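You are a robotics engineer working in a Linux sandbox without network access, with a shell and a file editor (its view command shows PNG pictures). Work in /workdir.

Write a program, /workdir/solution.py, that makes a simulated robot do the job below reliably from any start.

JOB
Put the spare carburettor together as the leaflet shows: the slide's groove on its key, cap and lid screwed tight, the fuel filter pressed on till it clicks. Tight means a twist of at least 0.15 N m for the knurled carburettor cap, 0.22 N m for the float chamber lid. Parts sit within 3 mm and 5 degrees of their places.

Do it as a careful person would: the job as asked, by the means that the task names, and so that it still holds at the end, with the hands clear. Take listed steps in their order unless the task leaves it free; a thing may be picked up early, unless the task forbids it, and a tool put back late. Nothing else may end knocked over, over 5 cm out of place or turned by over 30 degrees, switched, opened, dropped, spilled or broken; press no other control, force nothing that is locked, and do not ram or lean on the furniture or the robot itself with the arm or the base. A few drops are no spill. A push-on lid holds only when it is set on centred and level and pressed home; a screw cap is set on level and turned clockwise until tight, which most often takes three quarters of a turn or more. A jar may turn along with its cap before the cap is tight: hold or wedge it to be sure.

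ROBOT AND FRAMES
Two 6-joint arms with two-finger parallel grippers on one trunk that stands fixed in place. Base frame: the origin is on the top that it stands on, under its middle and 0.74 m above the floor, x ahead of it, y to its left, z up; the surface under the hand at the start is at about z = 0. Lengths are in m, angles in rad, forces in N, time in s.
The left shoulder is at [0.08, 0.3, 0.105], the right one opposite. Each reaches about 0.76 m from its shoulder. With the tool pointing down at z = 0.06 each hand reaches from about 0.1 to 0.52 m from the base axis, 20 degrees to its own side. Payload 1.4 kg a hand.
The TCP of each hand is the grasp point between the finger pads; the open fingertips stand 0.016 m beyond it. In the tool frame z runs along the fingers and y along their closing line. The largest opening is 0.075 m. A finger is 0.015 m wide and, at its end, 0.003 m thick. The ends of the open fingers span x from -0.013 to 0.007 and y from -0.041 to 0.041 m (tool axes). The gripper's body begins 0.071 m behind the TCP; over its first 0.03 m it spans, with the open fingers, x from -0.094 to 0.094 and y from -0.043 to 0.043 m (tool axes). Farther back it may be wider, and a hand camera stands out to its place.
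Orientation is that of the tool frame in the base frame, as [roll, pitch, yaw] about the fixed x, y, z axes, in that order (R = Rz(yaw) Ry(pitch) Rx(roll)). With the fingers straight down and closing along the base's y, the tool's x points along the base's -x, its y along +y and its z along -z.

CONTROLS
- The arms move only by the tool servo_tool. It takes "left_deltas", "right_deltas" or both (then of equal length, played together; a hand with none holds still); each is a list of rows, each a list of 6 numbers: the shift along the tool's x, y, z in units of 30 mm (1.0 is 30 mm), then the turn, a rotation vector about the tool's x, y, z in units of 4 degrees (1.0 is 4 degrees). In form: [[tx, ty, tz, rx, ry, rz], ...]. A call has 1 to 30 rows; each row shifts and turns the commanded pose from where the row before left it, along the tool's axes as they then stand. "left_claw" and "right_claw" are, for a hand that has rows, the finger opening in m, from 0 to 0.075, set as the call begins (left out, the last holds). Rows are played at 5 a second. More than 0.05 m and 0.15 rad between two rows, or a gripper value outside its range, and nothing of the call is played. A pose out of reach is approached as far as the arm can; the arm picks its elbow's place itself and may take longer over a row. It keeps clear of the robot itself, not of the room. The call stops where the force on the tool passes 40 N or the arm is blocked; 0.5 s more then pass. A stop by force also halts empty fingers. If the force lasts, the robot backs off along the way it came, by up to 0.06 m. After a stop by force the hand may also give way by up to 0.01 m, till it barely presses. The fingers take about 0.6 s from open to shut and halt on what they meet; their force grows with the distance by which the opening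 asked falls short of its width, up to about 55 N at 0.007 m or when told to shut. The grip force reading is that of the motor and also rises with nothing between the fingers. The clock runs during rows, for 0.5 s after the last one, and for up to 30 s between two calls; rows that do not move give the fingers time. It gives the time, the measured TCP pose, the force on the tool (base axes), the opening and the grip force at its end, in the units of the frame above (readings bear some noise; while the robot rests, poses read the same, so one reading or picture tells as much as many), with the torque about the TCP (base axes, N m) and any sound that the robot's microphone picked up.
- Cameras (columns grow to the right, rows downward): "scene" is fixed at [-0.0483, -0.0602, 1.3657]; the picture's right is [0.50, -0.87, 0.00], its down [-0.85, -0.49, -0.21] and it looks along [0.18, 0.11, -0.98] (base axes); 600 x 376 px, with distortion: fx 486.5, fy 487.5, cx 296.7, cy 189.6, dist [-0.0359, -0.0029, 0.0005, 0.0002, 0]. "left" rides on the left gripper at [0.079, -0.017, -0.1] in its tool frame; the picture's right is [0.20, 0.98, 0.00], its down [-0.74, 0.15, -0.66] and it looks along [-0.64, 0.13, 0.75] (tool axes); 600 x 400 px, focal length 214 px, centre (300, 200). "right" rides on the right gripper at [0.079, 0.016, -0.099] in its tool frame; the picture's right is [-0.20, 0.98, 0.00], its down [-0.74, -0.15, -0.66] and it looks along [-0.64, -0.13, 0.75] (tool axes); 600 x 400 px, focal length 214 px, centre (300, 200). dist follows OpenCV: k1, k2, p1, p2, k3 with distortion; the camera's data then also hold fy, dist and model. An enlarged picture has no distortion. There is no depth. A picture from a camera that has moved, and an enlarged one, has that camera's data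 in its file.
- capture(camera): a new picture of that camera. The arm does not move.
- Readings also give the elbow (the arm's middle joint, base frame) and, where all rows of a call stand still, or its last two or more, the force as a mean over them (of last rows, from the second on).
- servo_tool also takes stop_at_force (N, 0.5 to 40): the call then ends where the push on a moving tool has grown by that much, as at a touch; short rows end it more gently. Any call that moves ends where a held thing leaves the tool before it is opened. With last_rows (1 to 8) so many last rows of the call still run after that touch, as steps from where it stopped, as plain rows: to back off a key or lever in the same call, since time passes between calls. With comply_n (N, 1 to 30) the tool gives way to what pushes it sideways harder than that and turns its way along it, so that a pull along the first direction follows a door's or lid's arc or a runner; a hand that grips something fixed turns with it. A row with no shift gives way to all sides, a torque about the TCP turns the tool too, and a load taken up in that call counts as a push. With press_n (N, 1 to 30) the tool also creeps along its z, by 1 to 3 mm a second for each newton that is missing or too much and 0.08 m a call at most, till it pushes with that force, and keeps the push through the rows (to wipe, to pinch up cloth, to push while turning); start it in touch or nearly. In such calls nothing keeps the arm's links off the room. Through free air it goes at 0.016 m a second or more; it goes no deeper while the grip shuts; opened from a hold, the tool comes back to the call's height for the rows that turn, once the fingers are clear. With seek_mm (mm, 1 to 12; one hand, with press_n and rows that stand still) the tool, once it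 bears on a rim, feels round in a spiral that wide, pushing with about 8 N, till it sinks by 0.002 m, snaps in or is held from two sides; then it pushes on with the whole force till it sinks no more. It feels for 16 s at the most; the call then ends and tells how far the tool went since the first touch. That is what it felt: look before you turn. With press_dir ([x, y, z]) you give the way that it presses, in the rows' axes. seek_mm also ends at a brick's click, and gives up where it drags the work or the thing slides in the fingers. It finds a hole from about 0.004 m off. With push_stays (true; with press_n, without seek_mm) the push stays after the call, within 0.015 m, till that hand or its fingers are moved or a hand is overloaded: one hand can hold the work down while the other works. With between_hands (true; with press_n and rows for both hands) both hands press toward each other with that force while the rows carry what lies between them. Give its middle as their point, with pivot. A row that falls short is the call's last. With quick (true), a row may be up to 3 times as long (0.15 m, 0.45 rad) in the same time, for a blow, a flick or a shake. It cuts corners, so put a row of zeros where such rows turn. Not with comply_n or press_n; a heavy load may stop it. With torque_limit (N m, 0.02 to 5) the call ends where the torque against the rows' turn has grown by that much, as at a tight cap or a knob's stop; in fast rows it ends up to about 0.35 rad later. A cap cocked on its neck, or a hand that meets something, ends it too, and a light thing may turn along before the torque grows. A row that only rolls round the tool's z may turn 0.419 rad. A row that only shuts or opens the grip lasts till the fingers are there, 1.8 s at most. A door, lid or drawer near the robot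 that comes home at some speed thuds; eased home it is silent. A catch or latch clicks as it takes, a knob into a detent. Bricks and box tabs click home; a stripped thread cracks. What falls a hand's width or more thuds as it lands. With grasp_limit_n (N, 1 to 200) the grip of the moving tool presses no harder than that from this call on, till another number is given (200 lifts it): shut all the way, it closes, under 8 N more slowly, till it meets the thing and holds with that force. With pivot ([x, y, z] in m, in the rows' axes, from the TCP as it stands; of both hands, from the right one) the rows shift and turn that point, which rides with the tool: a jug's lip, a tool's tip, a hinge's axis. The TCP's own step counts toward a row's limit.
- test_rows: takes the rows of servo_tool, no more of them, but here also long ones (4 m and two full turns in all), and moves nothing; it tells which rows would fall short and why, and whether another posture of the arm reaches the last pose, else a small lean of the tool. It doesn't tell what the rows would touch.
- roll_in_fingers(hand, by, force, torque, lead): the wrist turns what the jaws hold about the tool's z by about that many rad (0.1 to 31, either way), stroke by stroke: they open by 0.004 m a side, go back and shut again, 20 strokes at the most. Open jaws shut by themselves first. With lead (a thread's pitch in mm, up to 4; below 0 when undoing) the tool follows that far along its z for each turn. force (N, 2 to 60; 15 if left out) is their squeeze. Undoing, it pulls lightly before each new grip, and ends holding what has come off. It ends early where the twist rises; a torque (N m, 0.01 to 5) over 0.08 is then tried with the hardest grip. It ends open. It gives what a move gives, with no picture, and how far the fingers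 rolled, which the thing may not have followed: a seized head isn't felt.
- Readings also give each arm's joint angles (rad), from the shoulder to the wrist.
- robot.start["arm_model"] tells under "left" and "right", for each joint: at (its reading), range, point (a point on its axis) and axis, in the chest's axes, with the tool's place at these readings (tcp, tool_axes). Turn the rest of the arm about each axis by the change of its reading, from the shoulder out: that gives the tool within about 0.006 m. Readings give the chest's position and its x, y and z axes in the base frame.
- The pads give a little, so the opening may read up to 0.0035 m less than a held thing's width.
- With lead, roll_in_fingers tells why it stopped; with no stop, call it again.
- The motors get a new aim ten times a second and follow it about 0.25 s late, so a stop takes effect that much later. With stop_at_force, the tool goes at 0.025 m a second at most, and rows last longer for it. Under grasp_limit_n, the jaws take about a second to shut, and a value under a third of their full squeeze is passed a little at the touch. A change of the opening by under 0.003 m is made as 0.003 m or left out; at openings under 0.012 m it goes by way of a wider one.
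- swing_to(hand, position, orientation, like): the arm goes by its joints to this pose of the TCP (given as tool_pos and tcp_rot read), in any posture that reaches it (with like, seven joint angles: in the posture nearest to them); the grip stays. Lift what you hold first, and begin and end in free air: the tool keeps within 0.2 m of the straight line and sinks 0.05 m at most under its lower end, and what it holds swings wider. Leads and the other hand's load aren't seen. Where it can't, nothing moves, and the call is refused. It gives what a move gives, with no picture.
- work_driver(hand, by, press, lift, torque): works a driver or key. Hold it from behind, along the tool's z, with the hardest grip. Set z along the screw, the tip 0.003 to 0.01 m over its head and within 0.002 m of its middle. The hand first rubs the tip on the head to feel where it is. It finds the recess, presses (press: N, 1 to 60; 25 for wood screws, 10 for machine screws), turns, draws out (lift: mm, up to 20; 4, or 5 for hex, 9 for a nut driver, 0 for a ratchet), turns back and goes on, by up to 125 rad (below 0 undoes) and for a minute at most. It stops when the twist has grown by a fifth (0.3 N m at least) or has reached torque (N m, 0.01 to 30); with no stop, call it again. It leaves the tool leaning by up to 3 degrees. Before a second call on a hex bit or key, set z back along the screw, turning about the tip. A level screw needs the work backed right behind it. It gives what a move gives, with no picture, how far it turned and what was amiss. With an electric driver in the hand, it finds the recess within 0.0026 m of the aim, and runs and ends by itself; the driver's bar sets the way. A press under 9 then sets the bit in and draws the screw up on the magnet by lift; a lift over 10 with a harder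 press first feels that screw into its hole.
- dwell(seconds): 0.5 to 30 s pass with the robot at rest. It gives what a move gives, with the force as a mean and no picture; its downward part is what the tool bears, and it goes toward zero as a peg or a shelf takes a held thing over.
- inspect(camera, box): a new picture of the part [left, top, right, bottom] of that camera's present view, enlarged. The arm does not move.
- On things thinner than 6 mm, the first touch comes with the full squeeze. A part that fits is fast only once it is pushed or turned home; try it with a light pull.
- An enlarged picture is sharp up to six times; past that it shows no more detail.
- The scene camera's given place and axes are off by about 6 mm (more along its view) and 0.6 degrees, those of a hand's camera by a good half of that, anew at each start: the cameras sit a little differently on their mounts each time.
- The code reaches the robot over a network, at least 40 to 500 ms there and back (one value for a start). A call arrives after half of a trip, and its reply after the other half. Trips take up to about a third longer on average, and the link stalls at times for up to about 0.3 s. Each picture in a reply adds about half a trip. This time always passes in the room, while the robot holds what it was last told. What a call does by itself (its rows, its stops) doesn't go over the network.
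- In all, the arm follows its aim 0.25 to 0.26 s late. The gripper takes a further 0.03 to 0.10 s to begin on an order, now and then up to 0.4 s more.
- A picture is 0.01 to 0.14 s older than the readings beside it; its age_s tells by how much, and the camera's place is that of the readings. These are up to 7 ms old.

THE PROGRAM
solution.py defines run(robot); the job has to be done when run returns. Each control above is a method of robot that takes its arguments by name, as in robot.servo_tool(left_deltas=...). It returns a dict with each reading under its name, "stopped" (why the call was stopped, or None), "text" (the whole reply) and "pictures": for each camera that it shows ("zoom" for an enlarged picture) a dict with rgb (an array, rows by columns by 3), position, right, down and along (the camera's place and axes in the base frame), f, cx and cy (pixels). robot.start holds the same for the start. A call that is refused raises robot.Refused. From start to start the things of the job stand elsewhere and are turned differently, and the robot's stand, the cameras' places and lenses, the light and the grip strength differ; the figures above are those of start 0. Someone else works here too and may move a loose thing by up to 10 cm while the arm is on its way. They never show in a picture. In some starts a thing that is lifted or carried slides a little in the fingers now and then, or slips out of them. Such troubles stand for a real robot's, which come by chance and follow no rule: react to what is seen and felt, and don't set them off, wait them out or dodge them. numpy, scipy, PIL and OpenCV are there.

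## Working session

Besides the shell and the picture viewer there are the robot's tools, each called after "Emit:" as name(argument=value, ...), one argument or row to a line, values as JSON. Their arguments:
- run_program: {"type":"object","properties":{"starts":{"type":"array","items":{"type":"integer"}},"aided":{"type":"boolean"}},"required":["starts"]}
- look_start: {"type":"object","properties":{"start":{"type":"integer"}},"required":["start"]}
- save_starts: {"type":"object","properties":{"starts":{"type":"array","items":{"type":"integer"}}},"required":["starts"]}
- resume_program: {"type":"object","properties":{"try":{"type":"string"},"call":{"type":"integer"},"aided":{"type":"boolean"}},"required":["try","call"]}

Start 0 reads:
time_s: 0.0
left_tool_pos: [0.3996, 0.2978, 0.117]
left_tcp_rot: [-3.138, 0.007, -3.14]
left_force: [-0.4, 0.3, 0.0]
left_wrist_torque: [0.01, -0.02, 0.0]
left_finger_gap: 0.075
left_finger_force: 0.1
left_joint angles: [0.005, 0.431, 0.0, 1.33, 1.375, 1.567, 0.005]
left_elbow: [0.1899, 0.2991, 0.3451]
right_tool_pos: [0.3991, -0.2977, 0.1305]
right_tcp_rot: [3.136, 0.005, 3.14]
right_force: [-1.0, 0.9, 0.2]
right_wrist_torque: [0.0, -0.01, -0.01]
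right_finger_gap: 0.075
right_finger_force: 0.0
right_joint angles: [0.003, 0.435, 0.0, 1.271, 1.431, 1.566, 0.005]
right_elbow: [0.1912, -0.299, 0.345]
chest position: [-0.0001, 0.0002, 0.1051]
chest axes: [[1.0, 0.0, 0.0], [0.0, 1.0, 0.0], [0.0, 0.0, 1.0]]
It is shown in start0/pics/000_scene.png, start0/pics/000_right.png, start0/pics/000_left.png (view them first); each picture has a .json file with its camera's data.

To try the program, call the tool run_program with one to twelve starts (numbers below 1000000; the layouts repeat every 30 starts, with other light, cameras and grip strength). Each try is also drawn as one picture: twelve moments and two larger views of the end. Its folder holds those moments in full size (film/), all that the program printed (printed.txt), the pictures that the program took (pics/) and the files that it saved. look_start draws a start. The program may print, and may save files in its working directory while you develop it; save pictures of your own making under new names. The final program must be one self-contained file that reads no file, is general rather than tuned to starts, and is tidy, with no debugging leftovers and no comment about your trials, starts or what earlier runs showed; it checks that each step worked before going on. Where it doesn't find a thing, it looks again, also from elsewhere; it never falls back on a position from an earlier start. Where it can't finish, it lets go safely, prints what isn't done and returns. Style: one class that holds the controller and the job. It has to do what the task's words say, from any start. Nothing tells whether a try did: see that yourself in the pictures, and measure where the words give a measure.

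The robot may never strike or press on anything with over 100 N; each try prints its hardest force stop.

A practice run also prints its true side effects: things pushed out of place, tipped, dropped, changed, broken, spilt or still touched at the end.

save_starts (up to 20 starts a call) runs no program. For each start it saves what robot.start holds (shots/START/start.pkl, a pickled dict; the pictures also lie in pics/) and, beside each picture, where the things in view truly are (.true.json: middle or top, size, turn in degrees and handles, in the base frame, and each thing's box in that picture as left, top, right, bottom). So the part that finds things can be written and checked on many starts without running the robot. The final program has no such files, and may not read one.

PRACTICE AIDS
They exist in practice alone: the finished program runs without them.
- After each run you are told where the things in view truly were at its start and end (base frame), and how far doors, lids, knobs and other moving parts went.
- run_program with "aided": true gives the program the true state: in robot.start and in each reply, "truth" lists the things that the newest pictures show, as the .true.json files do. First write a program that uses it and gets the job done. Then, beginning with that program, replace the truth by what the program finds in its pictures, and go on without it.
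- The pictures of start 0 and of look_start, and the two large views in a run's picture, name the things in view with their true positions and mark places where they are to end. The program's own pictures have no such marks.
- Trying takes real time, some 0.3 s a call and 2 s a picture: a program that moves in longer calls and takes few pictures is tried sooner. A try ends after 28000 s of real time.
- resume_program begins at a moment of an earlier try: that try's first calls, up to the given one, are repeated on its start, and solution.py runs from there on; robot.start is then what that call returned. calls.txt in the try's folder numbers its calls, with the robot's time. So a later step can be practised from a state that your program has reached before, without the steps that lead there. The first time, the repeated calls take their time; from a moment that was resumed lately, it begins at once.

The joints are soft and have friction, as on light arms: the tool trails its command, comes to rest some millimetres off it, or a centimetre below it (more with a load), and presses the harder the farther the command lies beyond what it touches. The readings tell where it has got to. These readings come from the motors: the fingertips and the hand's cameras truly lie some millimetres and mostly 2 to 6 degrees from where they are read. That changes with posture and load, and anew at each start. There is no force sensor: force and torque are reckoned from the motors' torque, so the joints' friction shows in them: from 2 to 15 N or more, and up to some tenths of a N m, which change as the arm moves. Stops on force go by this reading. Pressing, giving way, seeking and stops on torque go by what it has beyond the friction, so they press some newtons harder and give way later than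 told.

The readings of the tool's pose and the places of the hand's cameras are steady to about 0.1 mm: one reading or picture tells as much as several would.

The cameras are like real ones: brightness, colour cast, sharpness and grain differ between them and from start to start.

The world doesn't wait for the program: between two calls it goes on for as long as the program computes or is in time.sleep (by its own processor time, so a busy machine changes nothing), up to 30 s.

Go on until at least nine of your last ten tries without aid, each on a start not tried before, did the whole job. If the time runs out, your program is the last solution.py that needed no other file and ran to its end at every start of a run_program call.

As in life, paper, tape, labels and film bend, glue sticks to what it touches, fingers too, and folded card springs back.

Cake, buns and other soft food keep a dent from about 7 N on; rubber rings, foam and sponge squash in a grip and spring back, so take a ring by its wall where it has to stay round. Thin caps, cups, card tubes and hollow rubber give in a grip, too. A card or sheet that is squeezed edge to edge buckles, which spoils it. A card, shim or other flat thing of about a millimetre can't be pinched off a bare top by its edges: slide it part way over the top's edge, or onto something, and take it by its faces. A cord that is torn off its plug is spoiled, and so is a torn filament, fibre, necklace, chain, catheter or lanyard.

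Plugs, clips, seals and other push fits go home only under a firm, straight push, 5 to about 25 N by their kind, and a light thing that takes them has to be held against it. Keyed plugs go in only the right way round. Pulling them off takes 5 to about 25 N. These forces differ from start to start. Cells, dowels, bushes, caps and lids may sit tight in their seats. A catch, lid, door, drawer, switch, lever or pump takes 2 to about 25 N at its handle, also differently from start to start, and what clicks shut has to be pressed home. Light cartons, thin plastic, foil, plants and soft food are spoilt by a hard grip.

```bash
cd /workdir; ls -laR . | head -50; cat start0/pics/*.json; nproc; free -g; python3 -V
```

```text
.:
total 16
drwxr-xr-x  4 agent agent 4096 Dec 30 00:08 .
drwxr-xr-x 22 root  root  4096 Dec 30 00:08 ..
drwxr-xr-x  2 agent agent 4096 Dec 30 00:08 pics
drwxr-xr-x  3 agent agent 4096 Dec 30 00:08 start0

./pics:
total 8
drwxr-xr-x 2 agent agent 4096 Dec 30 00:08 .
drwxr-xr-x 4 agent agent 4096 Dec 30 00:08 ..

./start0:
total 12
drwxr-xr-x 3 agent agent 4096 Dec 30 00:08 .
drwxr-xr-x 4 agent agent 4096 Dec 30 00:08 ..
drwxr-xr-x 2 agent agent 4096 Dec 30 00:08 pics

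./start0/pics:
total 848
drwxr-xr-x 2 agent agent   4096 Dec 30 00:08 .
drwxr-xr-x 3 agent agent   4096 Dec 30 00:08 ..
-rw-r--r-- 1 agent agent    197 Jan  1  1970 000_left.json
-rw-r--r-- 1 agent agent 254047 Jan  1  1970 000_left.png
-rw-r--r-- 1 agent agent    195 Jan  1  1970 000_right.json
-rw-r--r-- 1 agent agent 260534 Jan  1  1970 000_right.png
-rw-r--r-- 1 agent agent    278 Jan  1  1970 000_scene.json
-rw-r--r-- 1 agent agent 325360 Jan  1  1970 000_scene.png
{"position": [0.3194, 0.2814, 0.2149], "right": [-0.2033, 0.9791, -0.0052], "down": [0.7346, 0.156, 0.6603], "along": [0.6473, 0.1304, -0.751], "f": 214.2, "cx": 300.0, "cy": 200.0, "age_s": 0.019}{"position": [0.32, -0.2829, 0.231], "right": [0.2048, 0.9788, 0.004], "down": [0.735, -0.1565, 0.6597], "along": [0.6464, -0.1321, -0.7515], "f": 214.2, "cx": 300.0, "cy": 200.0, "age_s": 0.029}{"position": [-0.0483, -0.0602, 1.3657], "right": [0.5013, -0.8653, 0.0], "down": [-0.8454, -0.4898, -0.2132], "along": [0.1845, 0.1069, -0.977], "f": 486.5, "cx": 296.7, "cy": 189.6, "fy": 487.5, "dist": [-0.0359, -0.0029, 0.0005, 0.0002, 0], "model": "radial", "age_s": 0.067}2
               total        used        free      shared  buff/cache   available
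Mem:               3           0           3           0           0           3
Swap:              0           0           0
Python 3.13.15
```

View /workdir/start0/pics/000_scene.png

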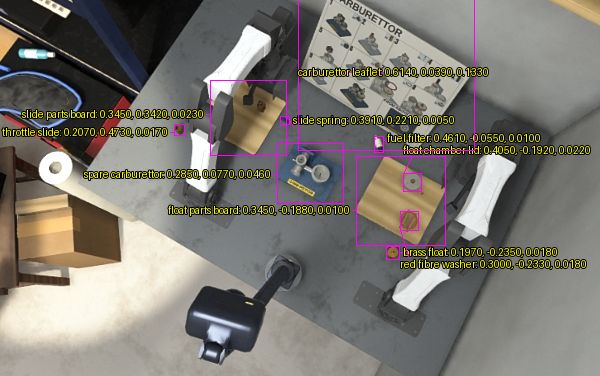

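View /workdir/start0/pics/000_right.png

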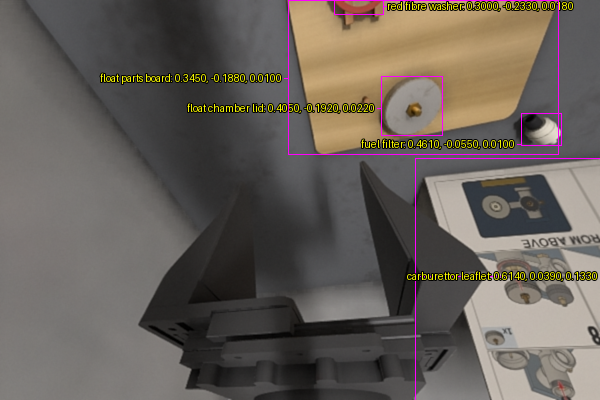

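View /workdir/start0/pics/000_left.png

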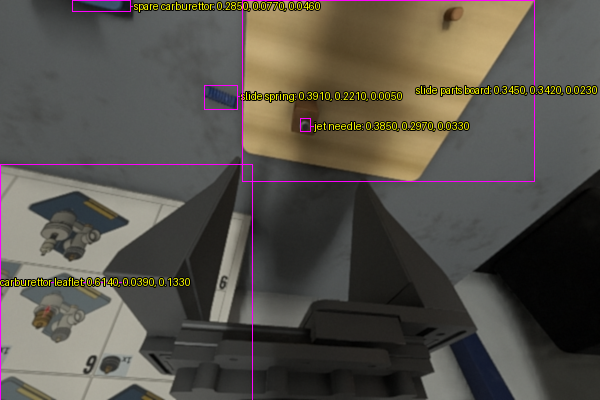

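Emit:
save_starts(
  starts=[0,1,2,3,4,5,6,7,8,9,10,11,12,13,14,15,16,17,18,19],
)

```text
shots/0: start.pkl, pics/000_scene.true.json, pics/000_right.true.json, pics/000_left.true.json
shots/1: start.pkl, pics/000_scene.true.json, pics/000_right.true.json, pics/000_left.true.json
shots/2: start.pkl, pics/000_scene.true.json, pics/000_right.true.json, pics/000_left.true.json
shots/3: start.pkl, pics/000_scene.true.json, pics/000_right.true.json, pics/000_left.true.json
shots/4: start.pkl, pics/000_scene.true.json, pics/000_right.true.json, pics/000_left.true.json
shots/5: start.pkl, pics/000_scene.true.json, pics/000_right.true.json, pics/000_left.true.json
shots/6: start.pkl, pics/000_scene.true.json, pics/000_right.true.json, pics/000_left.true.json
shots/7: start.pkl, pics/000_scene.true.json, pics/000_right.true.json, pics/000_left.true.json
shots/8: start.pkl, pics/000_scene.true.json, pics/000_right.true.json, pics/000_left.true.json
shots/9: start.pkl, pics/000_scene.true.json, pics/000_right.true.json, pics/000_left.true.json
shots/10: start.pkl, pics/000_scene.true.json, pics/000_right.true.json, pics/000_left.true.json
shots/11: start.pkl, pics/000_scene.true.json, pics/000_right.true.json, pics/000_left.true.json
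shots/12: start.pkl, pics/000_scene.true.json, pics/000_right.true.json, pics/000_left.true.json
shots/13: start.pkl, pics/000_scene.true.json, pics/000_right.true.json, pics/000_left.true.json
shots/14: start.pkl, pics/000_scene.true.json, pics/000_right.true.json, pics/000_left.true.json
shots/15: start.pkl, pics/000_scene.true.json, pics/000_right.true.json, pics/000_left.true.json
shots/16: start.pkl, pics/000_scene.true.json, pics/000_right.true.json, pics/000_left.true.json
shots/17: start.pkl, pics/000_scene.true.json, pics/000_right.true.json, pics/000_left.true.json
shots/18: start.pkl, pics/000_scene.true.json, pics/000_right.true.json, pics/000_left.true.json
shots/19: start.pkl, pics/000_scene.true.json, pics/000_right.true.json, pics/000_left.true.json
```

```bash
cd /workdir; cat > solution.py <<'EOF'
def run(robot):
    print(robot.start.keys())
    print(robot.start["text"])
    print(robot.start.get("truth"))
    print(robot.start["arm_model"])
    print(dir(robot))
    for box in ([300,0,480,115],[300,0,390,60],[345,10,435,70],[300,30,390,90],[380,40,470,100],[260,135,360,210],[350,140,460,250],[200,70,300,160],[160,110,200,145],[370,235,415,270]):
        r = robot.inspect(camera="scene", box=box)
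        print(r["text"])
        print({k:(v if k!='rgb' else v.shape) for k,v in r["pictures"]["zoom"].items()})
EOF
python3 -c "import numpy, scipy, cv2, PIL; print(numpy.__version__, scipy.__version__, cv2.__version__, PIL.__version__)"; pip list 2>/dev/null
```

```text
2.3.5 1.16.1 4.12.0 12.3.0
```

Emit:
run_program(
  starts=[0],
  aided=true,
)

```text
start 0: the program ran to its end; ended at 4 s after 10 calls; force stops 0; side effects: none; picture: runs/002_start0/film.png
truly, at the start (base frame, m): spare carburettor middle [0.285, 0.077, 0.046], turned -90.0 degrees; throttle slide middle [0.207, 0.473, 0.017], turned -106.0 degrees; jet needle middle [0.385, 0.297, 0.033], turned -90.0 degrees; slide spring middle [0.391, 0.221, 0.005], turned -11.0 degrees; brass float middle [0.197, -0.235, 0.018], turned -164.0 degrees; red fibre washer middle [0.3, -0.233, 0.018], turned -90.0 degrees; float chamber lid middle [0.405, -0.192, 0.022], turned -144.0 degrees; fuel filter middle [0.461, -0.055, 0.01], turned -133.0 degrees; slide parts board middle [0.345, 0.342, 0.023], turned -90.0 degrees; float parts board middle [0.345, -0.188, 0.01], turned -90.0 degrees; carburettor leaflet middle [0.614, 0.039, 0.133], turned -95.0 degrees
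truly, at the end (base frame, m): spare carburettor middle [0.285, 0.077, 0.046], turned -90.0 degrees; throttle slide middle [0.207, 0.473, 0.017], turned -106.0 degrees; jet needle middle [0.385, 0.297, 0.033], turned -90.0 degrees; slide spring middle [0.391, 0.221, 0.005], turned -11.0 degrees; brass float middle [0.197, -0.235, 0.018], turned -164.0 degrees; red fibre washer middle [0.3, -0.233, 0.018], turned -90.0 degrees; float chamber lid middle [0.405, -0.192, 0.022], turned -144.0 degrees; fuel filter middle [0.461, -0.055, 0.01], turned -133.0 degrees; slide parts board middle [0.345, 0.342, 0.023], turned -90.0 degrees; float parts board middle [0.345, -0.188, 0.01], turned -90.0 degrees; carburettor leaflet middle [0.614, 0.039, 0.133], turned -95.0 degrees
178.0, 'age_s': 0.072, 'rgb': (377, 600, 3)}
6.17 times; it has an f, cx and cy of its own
{'position': array([-0.0483, -0.0602,  1.3657]), 'right': array([ 0.5013, -0.8653,  0.    ]), 'down': array([-0.8454, -0.4898, -0.2132]), 'along': array([ 0.1845,  0.1069, -0.977 ]), 'f': 3002.2, 'cx': -279.6, 'cy': 1115.3, 'age_s': 0.118, 'rgb': (377, 600, 3)}
6.21 times; it has an f, cx and cy of its own
{'position': array([-0.0483, -0.0602,  1.3657]), 'right': array([ 0.5013, -0.8653,  0.    ]), 'down': array([-0.8454, -0.4898, -0.2132]), 'along': array([ 0.1845,  0.1069, -0.977 ]), 'f': 3022.7, 'cx': -1.8, 'cy': 995.4, 'age_s': 0.117, 'rgb': (377, 600, 3)}
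6.18 times; it has an f, cx and cy of its own
{'position': array([-0.0483, -0.0602,  1.3657]), 'right': array([ 0.5013, -0.8653,  0.    ]), 'down': array([-0.8454, -0.4898, -0.2132]), 'along': array([ 0.1845,  0.1069, -0.977 ]), 'f': 3006.3, 'cx': -498.0, 'cy': 930.4, 'age_s': 0.107, 'rgb': (377, 600, 3)}
5.03 times; it has an f, cx and cy of its own
{'position': array([-0.0483, -0.0602,  1.3657]), 'right': array([ 0.5013, -0.8653,  0.    ]), 'down': array([-0.8454, -0.4898, -0.2132]), 'along': array([ 0.1845,  0.1069, -0.977 ]), 'f': 2445.7, 'cx': 233.0, 'cy': 274.1, 'age_s': 0.096, 'rgb': (377, 600, 3)}
3.42 times; it has an f, cx and cy of its own
{'position': array([-0.0483, -0.0602,  1.3657]), 'right': array([ 0.5013, -0.8653,  0.    ]), 'down': array([-0.8454, -0.4898, -0.2132]), 'along': array([ 0.1845,  0.1069, -0.977 ]), 'f': 1661.8, 'cx': -71.3, 'cy': 169.8, 'age_s': 0.075, 'rgb': (377, 600, 3)}
4.17 times; it has an f, cx and cy of its own
{'position': array([-0.0483, -0.0602,  1.3657]), 'right': array([ 0.5013, -0.8653,  0.    ]), 'down': array([-0.8454, -0.4898, -0.2132]), 'along': array([ 0.1845,  0.1069, -0.977 ]), 'f': 2029.1, 'cx': 495.5, 'cy': 499.6, 'age_s': 0.064, 'rgb': (377, 600, 3)}
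10.68 times; it has an f, cx and cy of its own
{'position': array([-0.0483, -0.0602,  1.3657]), 'right': array([ 0.5013, -0.8653,  0.    ]), 'down': array([-0.8454, -0.4898, -0.2132]), 'along': array([ 0.1845,  0.1069, -0.977 ]), 'f': 5197.2, 'cx': 1550.5, 'cy': 852.6, 'age_s': 0.063, 'rgb': (377, 600, 3)}
10.73 times; it has an f, cx and cy of its own
{'position': array([-0.0483, -0.0602,  1.3657]), 'right': array([ 0.5013, -0.8653,  0.    ]), 'down': array([-0.8454, -0.4898, -0.2132]), 'along': array([ 0.1845,  0.1069, -0.977 ]), 'f': 5221.8, 'cx': -730.4, 'cy': -486.5, 'age_s': 0.062, 'rgb': (377, 600, 3)}
```

```bash
cd /workdir; ls -R runs/002_start0 | head -80; head -c 6000 runs/002_start0/printed.txt; cat shots/0/pics/000_scene.true.json
```

```text
runs/002_start0:
calls.txt
film
film.png
pics
printed.txt
solution.py

runs/002_start0/film:
00_0s.png
01_0s.png
02_0s.png
03_0s.png
04_0s.png
05_0s.png
06_4s.png
07_4s.png
08_4s.png
09_4s.png
10_4s.png
11_4s.png

runs/002_start0/pics:
000_left.json
000_left.png
000_right.json
000_right.png
000_scene.json
000_scene.png
001_zoom.json
001_zoom.png
002_zoom.json
002_zoom.png
003_zoom.json
003_zoom.png
004_zoom.json
004_zoom.png
005_zoom.json
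005_zoom.png
006_zoom.json
006_zoom.png
007_zoom.json
007_zoom.png
008_zoom.json
008_zoom.png
009_zoom.json
009_zoom.png
010_zoom.json
010_zoom.png
dict_keys(['stopped', 'text', 'time_s', 'left_tool_pos', 'left_tcp_rot', 'left_force', 'left_wrist_torque', 'left_finger_gap', 'left_finger_force', 'left_joint angles', 'left_elbow', 'right_tool_pos', 'right_tcp_rot', 'right_force', 'right_wrist_torque', 'right_finger_gap', 'right_finger_force', 'right_joint angles', 'right_elbow', 'chest position', 'chest axes', 'truth', 'pictures', 'arm_model'])
time_s: 0.0
left_tool_pos: [0.3996, 0.2978, 0.117]
left_tcp_rot: [-3.138, 0.007, -3.14]
left_force: [-0.4, 0.3, 0.0]
left_wrist_torque: [0.01, -0.02, 0.0]
left_finger_gap: 0.075
left_finger_force: 0.1
left_joint angles: [0.005, 0.431, 0.0, 1.33, 1.375, 1.567, 0.005]
left_elbow: [0.1899, 0.2991, 0.3451]
right_tool_pos: [0.3991, -0.2977, 0.1305]
right_tcp_rot: [3.136, 0.005, 3.14]
right_force: [-1.0, 0.9, 0.2]
right_wrist_torque: [0.0, -0.01, -0.01]
right_finger_gap: 0.075
right_finger_force: 0.0
right_joint angles: [0.003, 0.435, 0.0, 1.271, 1.431, 1.566, 0.005]
right_elbow: [0.1912, -0.299, 0.345]
chest position: [-0.0001, 0.0002, 0.1051]
chest axes: [[1.0, 0.0, 0.0], [0.0, 1.0, 0.0], [0.0, 0.0, 1.0]]
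[{'name': 'spare carburettor', 'centre': [0.285, 0.077, 0.046], 'size': [0.16, 0.12, 0.092], 'yaw': -90.0, 'tilt': 0, 'foot_top_z': [0.0, 0.092]}, {'name': 'throttle slide', 'centre': [0.207, 0.473, 0.017], 'size': [0.02, 0.02, 0.034], 'yaw': -106.0, 'tilt': 0, 'foot_top_z': [0.0, 0.034]}, {'name': 'jet needle', 'centre': [0.385, 0.297, 0.033], 'size': [0.007, 0.007, 0.044], 'yaw': -90.0, 'tilt': 0, 'foot_top_z': [0.011, 0.055]}, {'name': 'slide spring', 'centre': [0.391, 0.221, 0.005], 'size': [0.012, 0.012, 0.026], 'yaw': -11.0, 'tilt': 90, 'foot_top_z': [-0.002, 0.013]}, {'name': 'brass float', 'centre': [0.197, -0.235, 0.018], 'size': [0.034, 0.034, 0.036], 'yaw': -164.0, 'tilt': 0, 'foot_top_z': [0.0, 0.036]}, {'name': 'red fibre washer', 'centre': [0.3, -0.233, 0.018], 'size': [0.051, 0.051, 0.002], 'yaw': -90.0, 'tilt': 0, 'foot_top_z': [0.017, 0.019]}, {'name': 'float chamber lid', 'centre': [0.405, -0.192, 0.022], 'size': [0.051, 0.051, 0.026], 'yaw': -144.0, 'tilt': 0, 'foot_top_z': [0.009, 0.035]}, {'name': 'fuel filter', 'centre': [0.461, -0.055, 0.01], 'size': [0.02, 0.02, 0.049], 'yaw': -133.0, 'tilt': 90, 'foot_top_z': [0.0, 0.02]}, {'name': 'slide parts board', 'centre': [0.345, 0.342, 0.023], 'size': [0.2, 0.19, 0.045], 'yaw': -90.0, 'tilt': 0, 'foot_top_z': [0.0, 0.045]}, {'name': 'float parts board', 'centre': [0.345, -0.188, 0.01], 'size': [0.2, 0.19, 0.019], 'yaw': -90.0, 'tilt': 0, 'foot_top_z': [0.0, 0.019]}, {'name': 'carburettor leaflet', 'centre': [0.614, 0.039, 0.133], 'size': [0.42, 0.193, 0.265], 'yaw': -95.0, 'tilt': 0, 'foot_top_z': [0.0, 0.265]}]
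{'left': {'at': [0.00454, 0.43057, 0.0, 1.32977, 1.37497, 1.56818, 0.00593], 'range': [[-2.58309, 3.01942], [-1.53589, 2.05949], [0.0, 0.0], [0.03491, 3.05433], [-1.53589, 1.53589], [0.03491, 3.10669], [-2.05949, 2.05949]], 'point': [[0.06, 0.3, -0.0409], [0.08, 0.2999, 0.0], [0.08, 0.2999, 0.0], [0.1902, 0.2994, 0.2399], [0.4421, 0.2983, 0.2527], [0.4821, 0.2981, 0.1789], [0.4428, 0.2982, 0.1434]], 'axis': [[0.0, 0.0, -1.0], [0.0045, 1.0, 0.0], [0.0, 0.0, 0.0], [0.0045, 1.0, 0.0], [0.0045, 1.0, 0.0], [1.0, -0.0045, 0.0062], [-0.0062, 0.0027, 1.0]], 'slides': [False, False, False, False, False, False, False], 'tcp': [0.3996, 0.2978, 0.0121], 'tool_axes': [[-1.0, -0.0014, -0.0062], [-0.0014, 1.0, -0.0027], [0.0062, -0.0027, -1.0]]}, 'right': {'at': [0.00419, 0.43424, 0.0, 1.27112, 1.43082, 1.56643, 0.00541], 'range': [[-2.58309, 3.01942], [-1.53589, 2.05949], [0.0, 0.0], [0.03491, 3.05433], [-1.53589, 1.53589], [0.03491, 3.10669], [-2.05949, 2.05949]], 'point': [[0.06, -0.3, -0.0409], [0.08, -0.2999, 0.0], [0.08, -0.2999, 0.0], [0.1911, -0.2994, 0.2395], [0.4419, -0.2984, 0.2661], [0.4818, -0.2982, 0.1923], [0.4425, -0.2982, 0.1568]], 'axis': [[0.0, 0.0, 1.0], [-0.0042, 1.0, 0.0], [0.0, 0.0, 0.0], [-0.0042, 1.0, 0.0], [-0.0042, 1.0, 0.0], [-1.0, -0.0042, -0.0053], [0.0053, 0.0044, -1.0]], 'slides': [False, False, False, False, False, False, False], 'tcp': [0.3992, -0.2976, 0.0256], 'tool_axes': [[-1.0, 0.0013, -0.0053], [0.0013, 1.0, 0.0044], [0.0053, 0.0044, -1.0]]}}
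['Refused', '__class__', '__delattr__', '__dict__', '__dir__', '__doc__', '__eq__', '__firstlineno__', '__format__', '__ge__', '__getattr__', '__getattribute__', '__getstate__', '__gt__', '__hash__', '__init__', '__init_subclass__', '__le__', '__lt__', '__module__', '__ne__', '__new__', '__reduce__', '__reduce_ex__', '__repr__', '__setattr__', '__sizeof__', '__static_attributes__', '__str__', '__subclasshook__', '__weakref__', '_answer', '_n', 'start']
3.22 times; it has an f, cx and cy of its own
{'position': array([-0.0483, -0.0602,  1.3657]), 'right': array([ 0.5013, -0.8653,  0.    ]), 'down': array([-0.8454, -0.4898, -0.2132]), 'along': array([ 0.1845,  0.1069, -0.977 ]), 'f': 1567.3, 'cx': -4.0, 'cy': 616.5, 'age_s': 0.083, 'rgb': (377, 600, 3)}
6.18 times; it has an f, cx and cy of its own
{'position': array([-0.0483, -0.0602,  1.3657]), 'right': array([ 0.5013, -0.8653,  0.    ]), 'down': array([-0.8454, -0.4898, -0.2132]), 'along': array([ 0.1845,  0.1069, -0.977 ]), 'f': 3006.3, 'cx': -0.7, 'cy': 1178.0, 'age_s': 0.072, 'rgb': (377, 600, 3)}
6.17 times; it has an f, cx and cy of its own
{'position': array([-0.0483, -0.0602,  1.3657]), 'right': array([ 0.5013, -0.8653,  0.    ]), 'down': array([-0.8454, -0.4898, -0.2132]), 'along': array([ 0.1845,  0.1069, -0.977 ]), 'f': 3002.2, 'cx': -279.6, 'cy': 1115.3, 'age_s': 0.118, 'rgb': (377, 600, 3)}
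6.21 times; it has an f, cx and cy of its own
{'position': array([-0.0483, -0.0602,  1.3657]), 'right': array([ 0.5013, -0.8653,  0.    ]), 'down': array([-0.8454, -0.4898, -0.2132]), 'along': array([ 0.1845,  0.1069, -0.977 ]), 'f': 3022.7, 'cx': -1.8, 'cy': 995.4, 'age_s': 0.117, 'rgb': (377, 600, 3)}
6.18 times; it has an f, cx and cy of its own
{'position': array([-0.0483, -0.0602,  1.3657]), 'right': array({"time_s": 0.0, "things": [{"name": "spare carburettor", "centre": [0.285, 0.077, 0.046], "size": [0.16, 0.12, 0.092], "yaw": -90.0, "tilt": 0, "foot_top_z": [0.0, 0.092], "box": [277, 143, 343, 203]}, {"name": "throttle slide", "centre": [0.207, 0.473, 0.017], "size": [0.02, 0.02, 0.034], "yaw": -106.0, "tilt": 0, "foot_top_z": [0.0, 0.034], "box": [174, 124, 184, 135]}, {"name": "jet needle", "centre": [0.385, 0.297, 0.033], "size": [0.007, 0.007, 0.044], "yaw": -90.0, "tilt": 0, "foot_top_z": [0.011, 0.055]}, {"name": "slide spring", "centre": [0.391, 0.221, 0.005], "size": [0.012, 0.012, 0.026], "yaw": -11.0, "tilt": 90, "foot_top_z": [-0.002, 0.013], "box": [280, 116, 289, 124]}, {"name": "brass float", "centre": [0.197, -0.235, 0.018], "size": [0.034, 0.034, 0.036], "yaw": -164.0, "tilt": 0, "foot_top_z": [0.0, 0.036], "box": [386, 246, 399, 259]}, {"name": "red fibre washer", "centre": [0.3, -0.233, 0.018], "size": [0.051, 0.051, 0.002], "yaw": -90.0, "tilt": 0, "foot_top_z": [0.017, 0.019], "box": [400, 211, 418, 230]}, {"name": "float chamber lid", "centre": [0.405, -0.192, 0.022], "size": [0.051, 0.051, 0.026], "yaw": -144.0, "tilt": 0, "foot_top_z": [0.009, 0.035], "box": [403, 173, 421, 191]}, {"name": "fuel filter", "centre": [0.461, -0.055, 0.01], "size": [0.02, 0.02, 0.049], "yaw": -133.0, "tilt": 90, "foot_top_z": [0.0, 0.02], "box": [374, 136, 383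, 152]}, {"name": "slide parts board", "centre": [0.345, 0.342, 0.023], "size": [0.2, 0.19, 0.045], "yaw": -90.0, "tilt": 0, "foot_top_z": [0.0, 0.045], "box": [210, 80, 286, 155]}, {"name": "float parts board", "centre": [0.345, -0.188, 0.01], "size": [0.2, 0.19, 0.019], "yaw": -90.0, "tilt": 0, "foot_top_z": [0.0, 0.019], "box": [356, 156, 445, 245]}, {"name": "carburettor leaflet", "centre": [0.614, 0.039, 0.133], "size": [0.42, 0.193, 0.265], "yaw": -95.0, "tilt": 0, "foot_top_z": [0.0, 0.265], "box": [298, -6, 474, 150]}]}
```

View /workdir/runs/002_start0/pics/001_zoom.png

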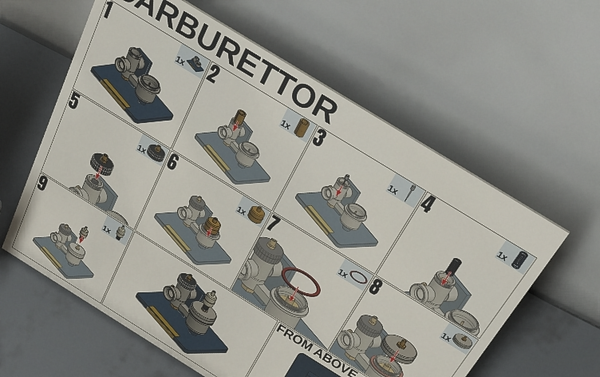

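```bash
cd /workdir; mkdir -p v; cat > mont.py <<'EOF'
import sys
from PIL import Image, ImageDraw
def mont(files, out, cols=2, scale=1.0, label=True):
    ims=[Image.open(f).convert('RGB') for f in files]
    ims=[i.resize((int(i.width*scale),int(i.height*scale)),Image.LANCZOS) for i in ims]
    w=max(i.width for i in ims);h=max(i.height for i in ims)
    rows=(len(ims)+cols-1)//cols
    M=Image.new('RGB',(w*cols,h*rows))
    for k,i in enumerate(ims):
        if label:
            d=ImageDraw.Draw(i); d.text((3,3),'/'.join(files[k].split('/')[-3:]).replace('pics/',''),fill=(255,255,0))
        M.paste(i,((k%cols)*w,(k//cols)*h))
    M.save(out)
if __name__=='__main__':
    mont(sys.argv[4:],sys.argv[1],int(sys.argv[2]),float(sys.argv[3]))
EOF
python3 mont.py v/a.png 2 1.3 runs/002_start0/pics/00[2-5]_zoom.png; python3 mont.py v/b.png 2 1.0 runs/002_start0/pics/00[6-9]_zoom.png runs/002_start0/pics/010_zoom.png
```

```text
(no output)
```

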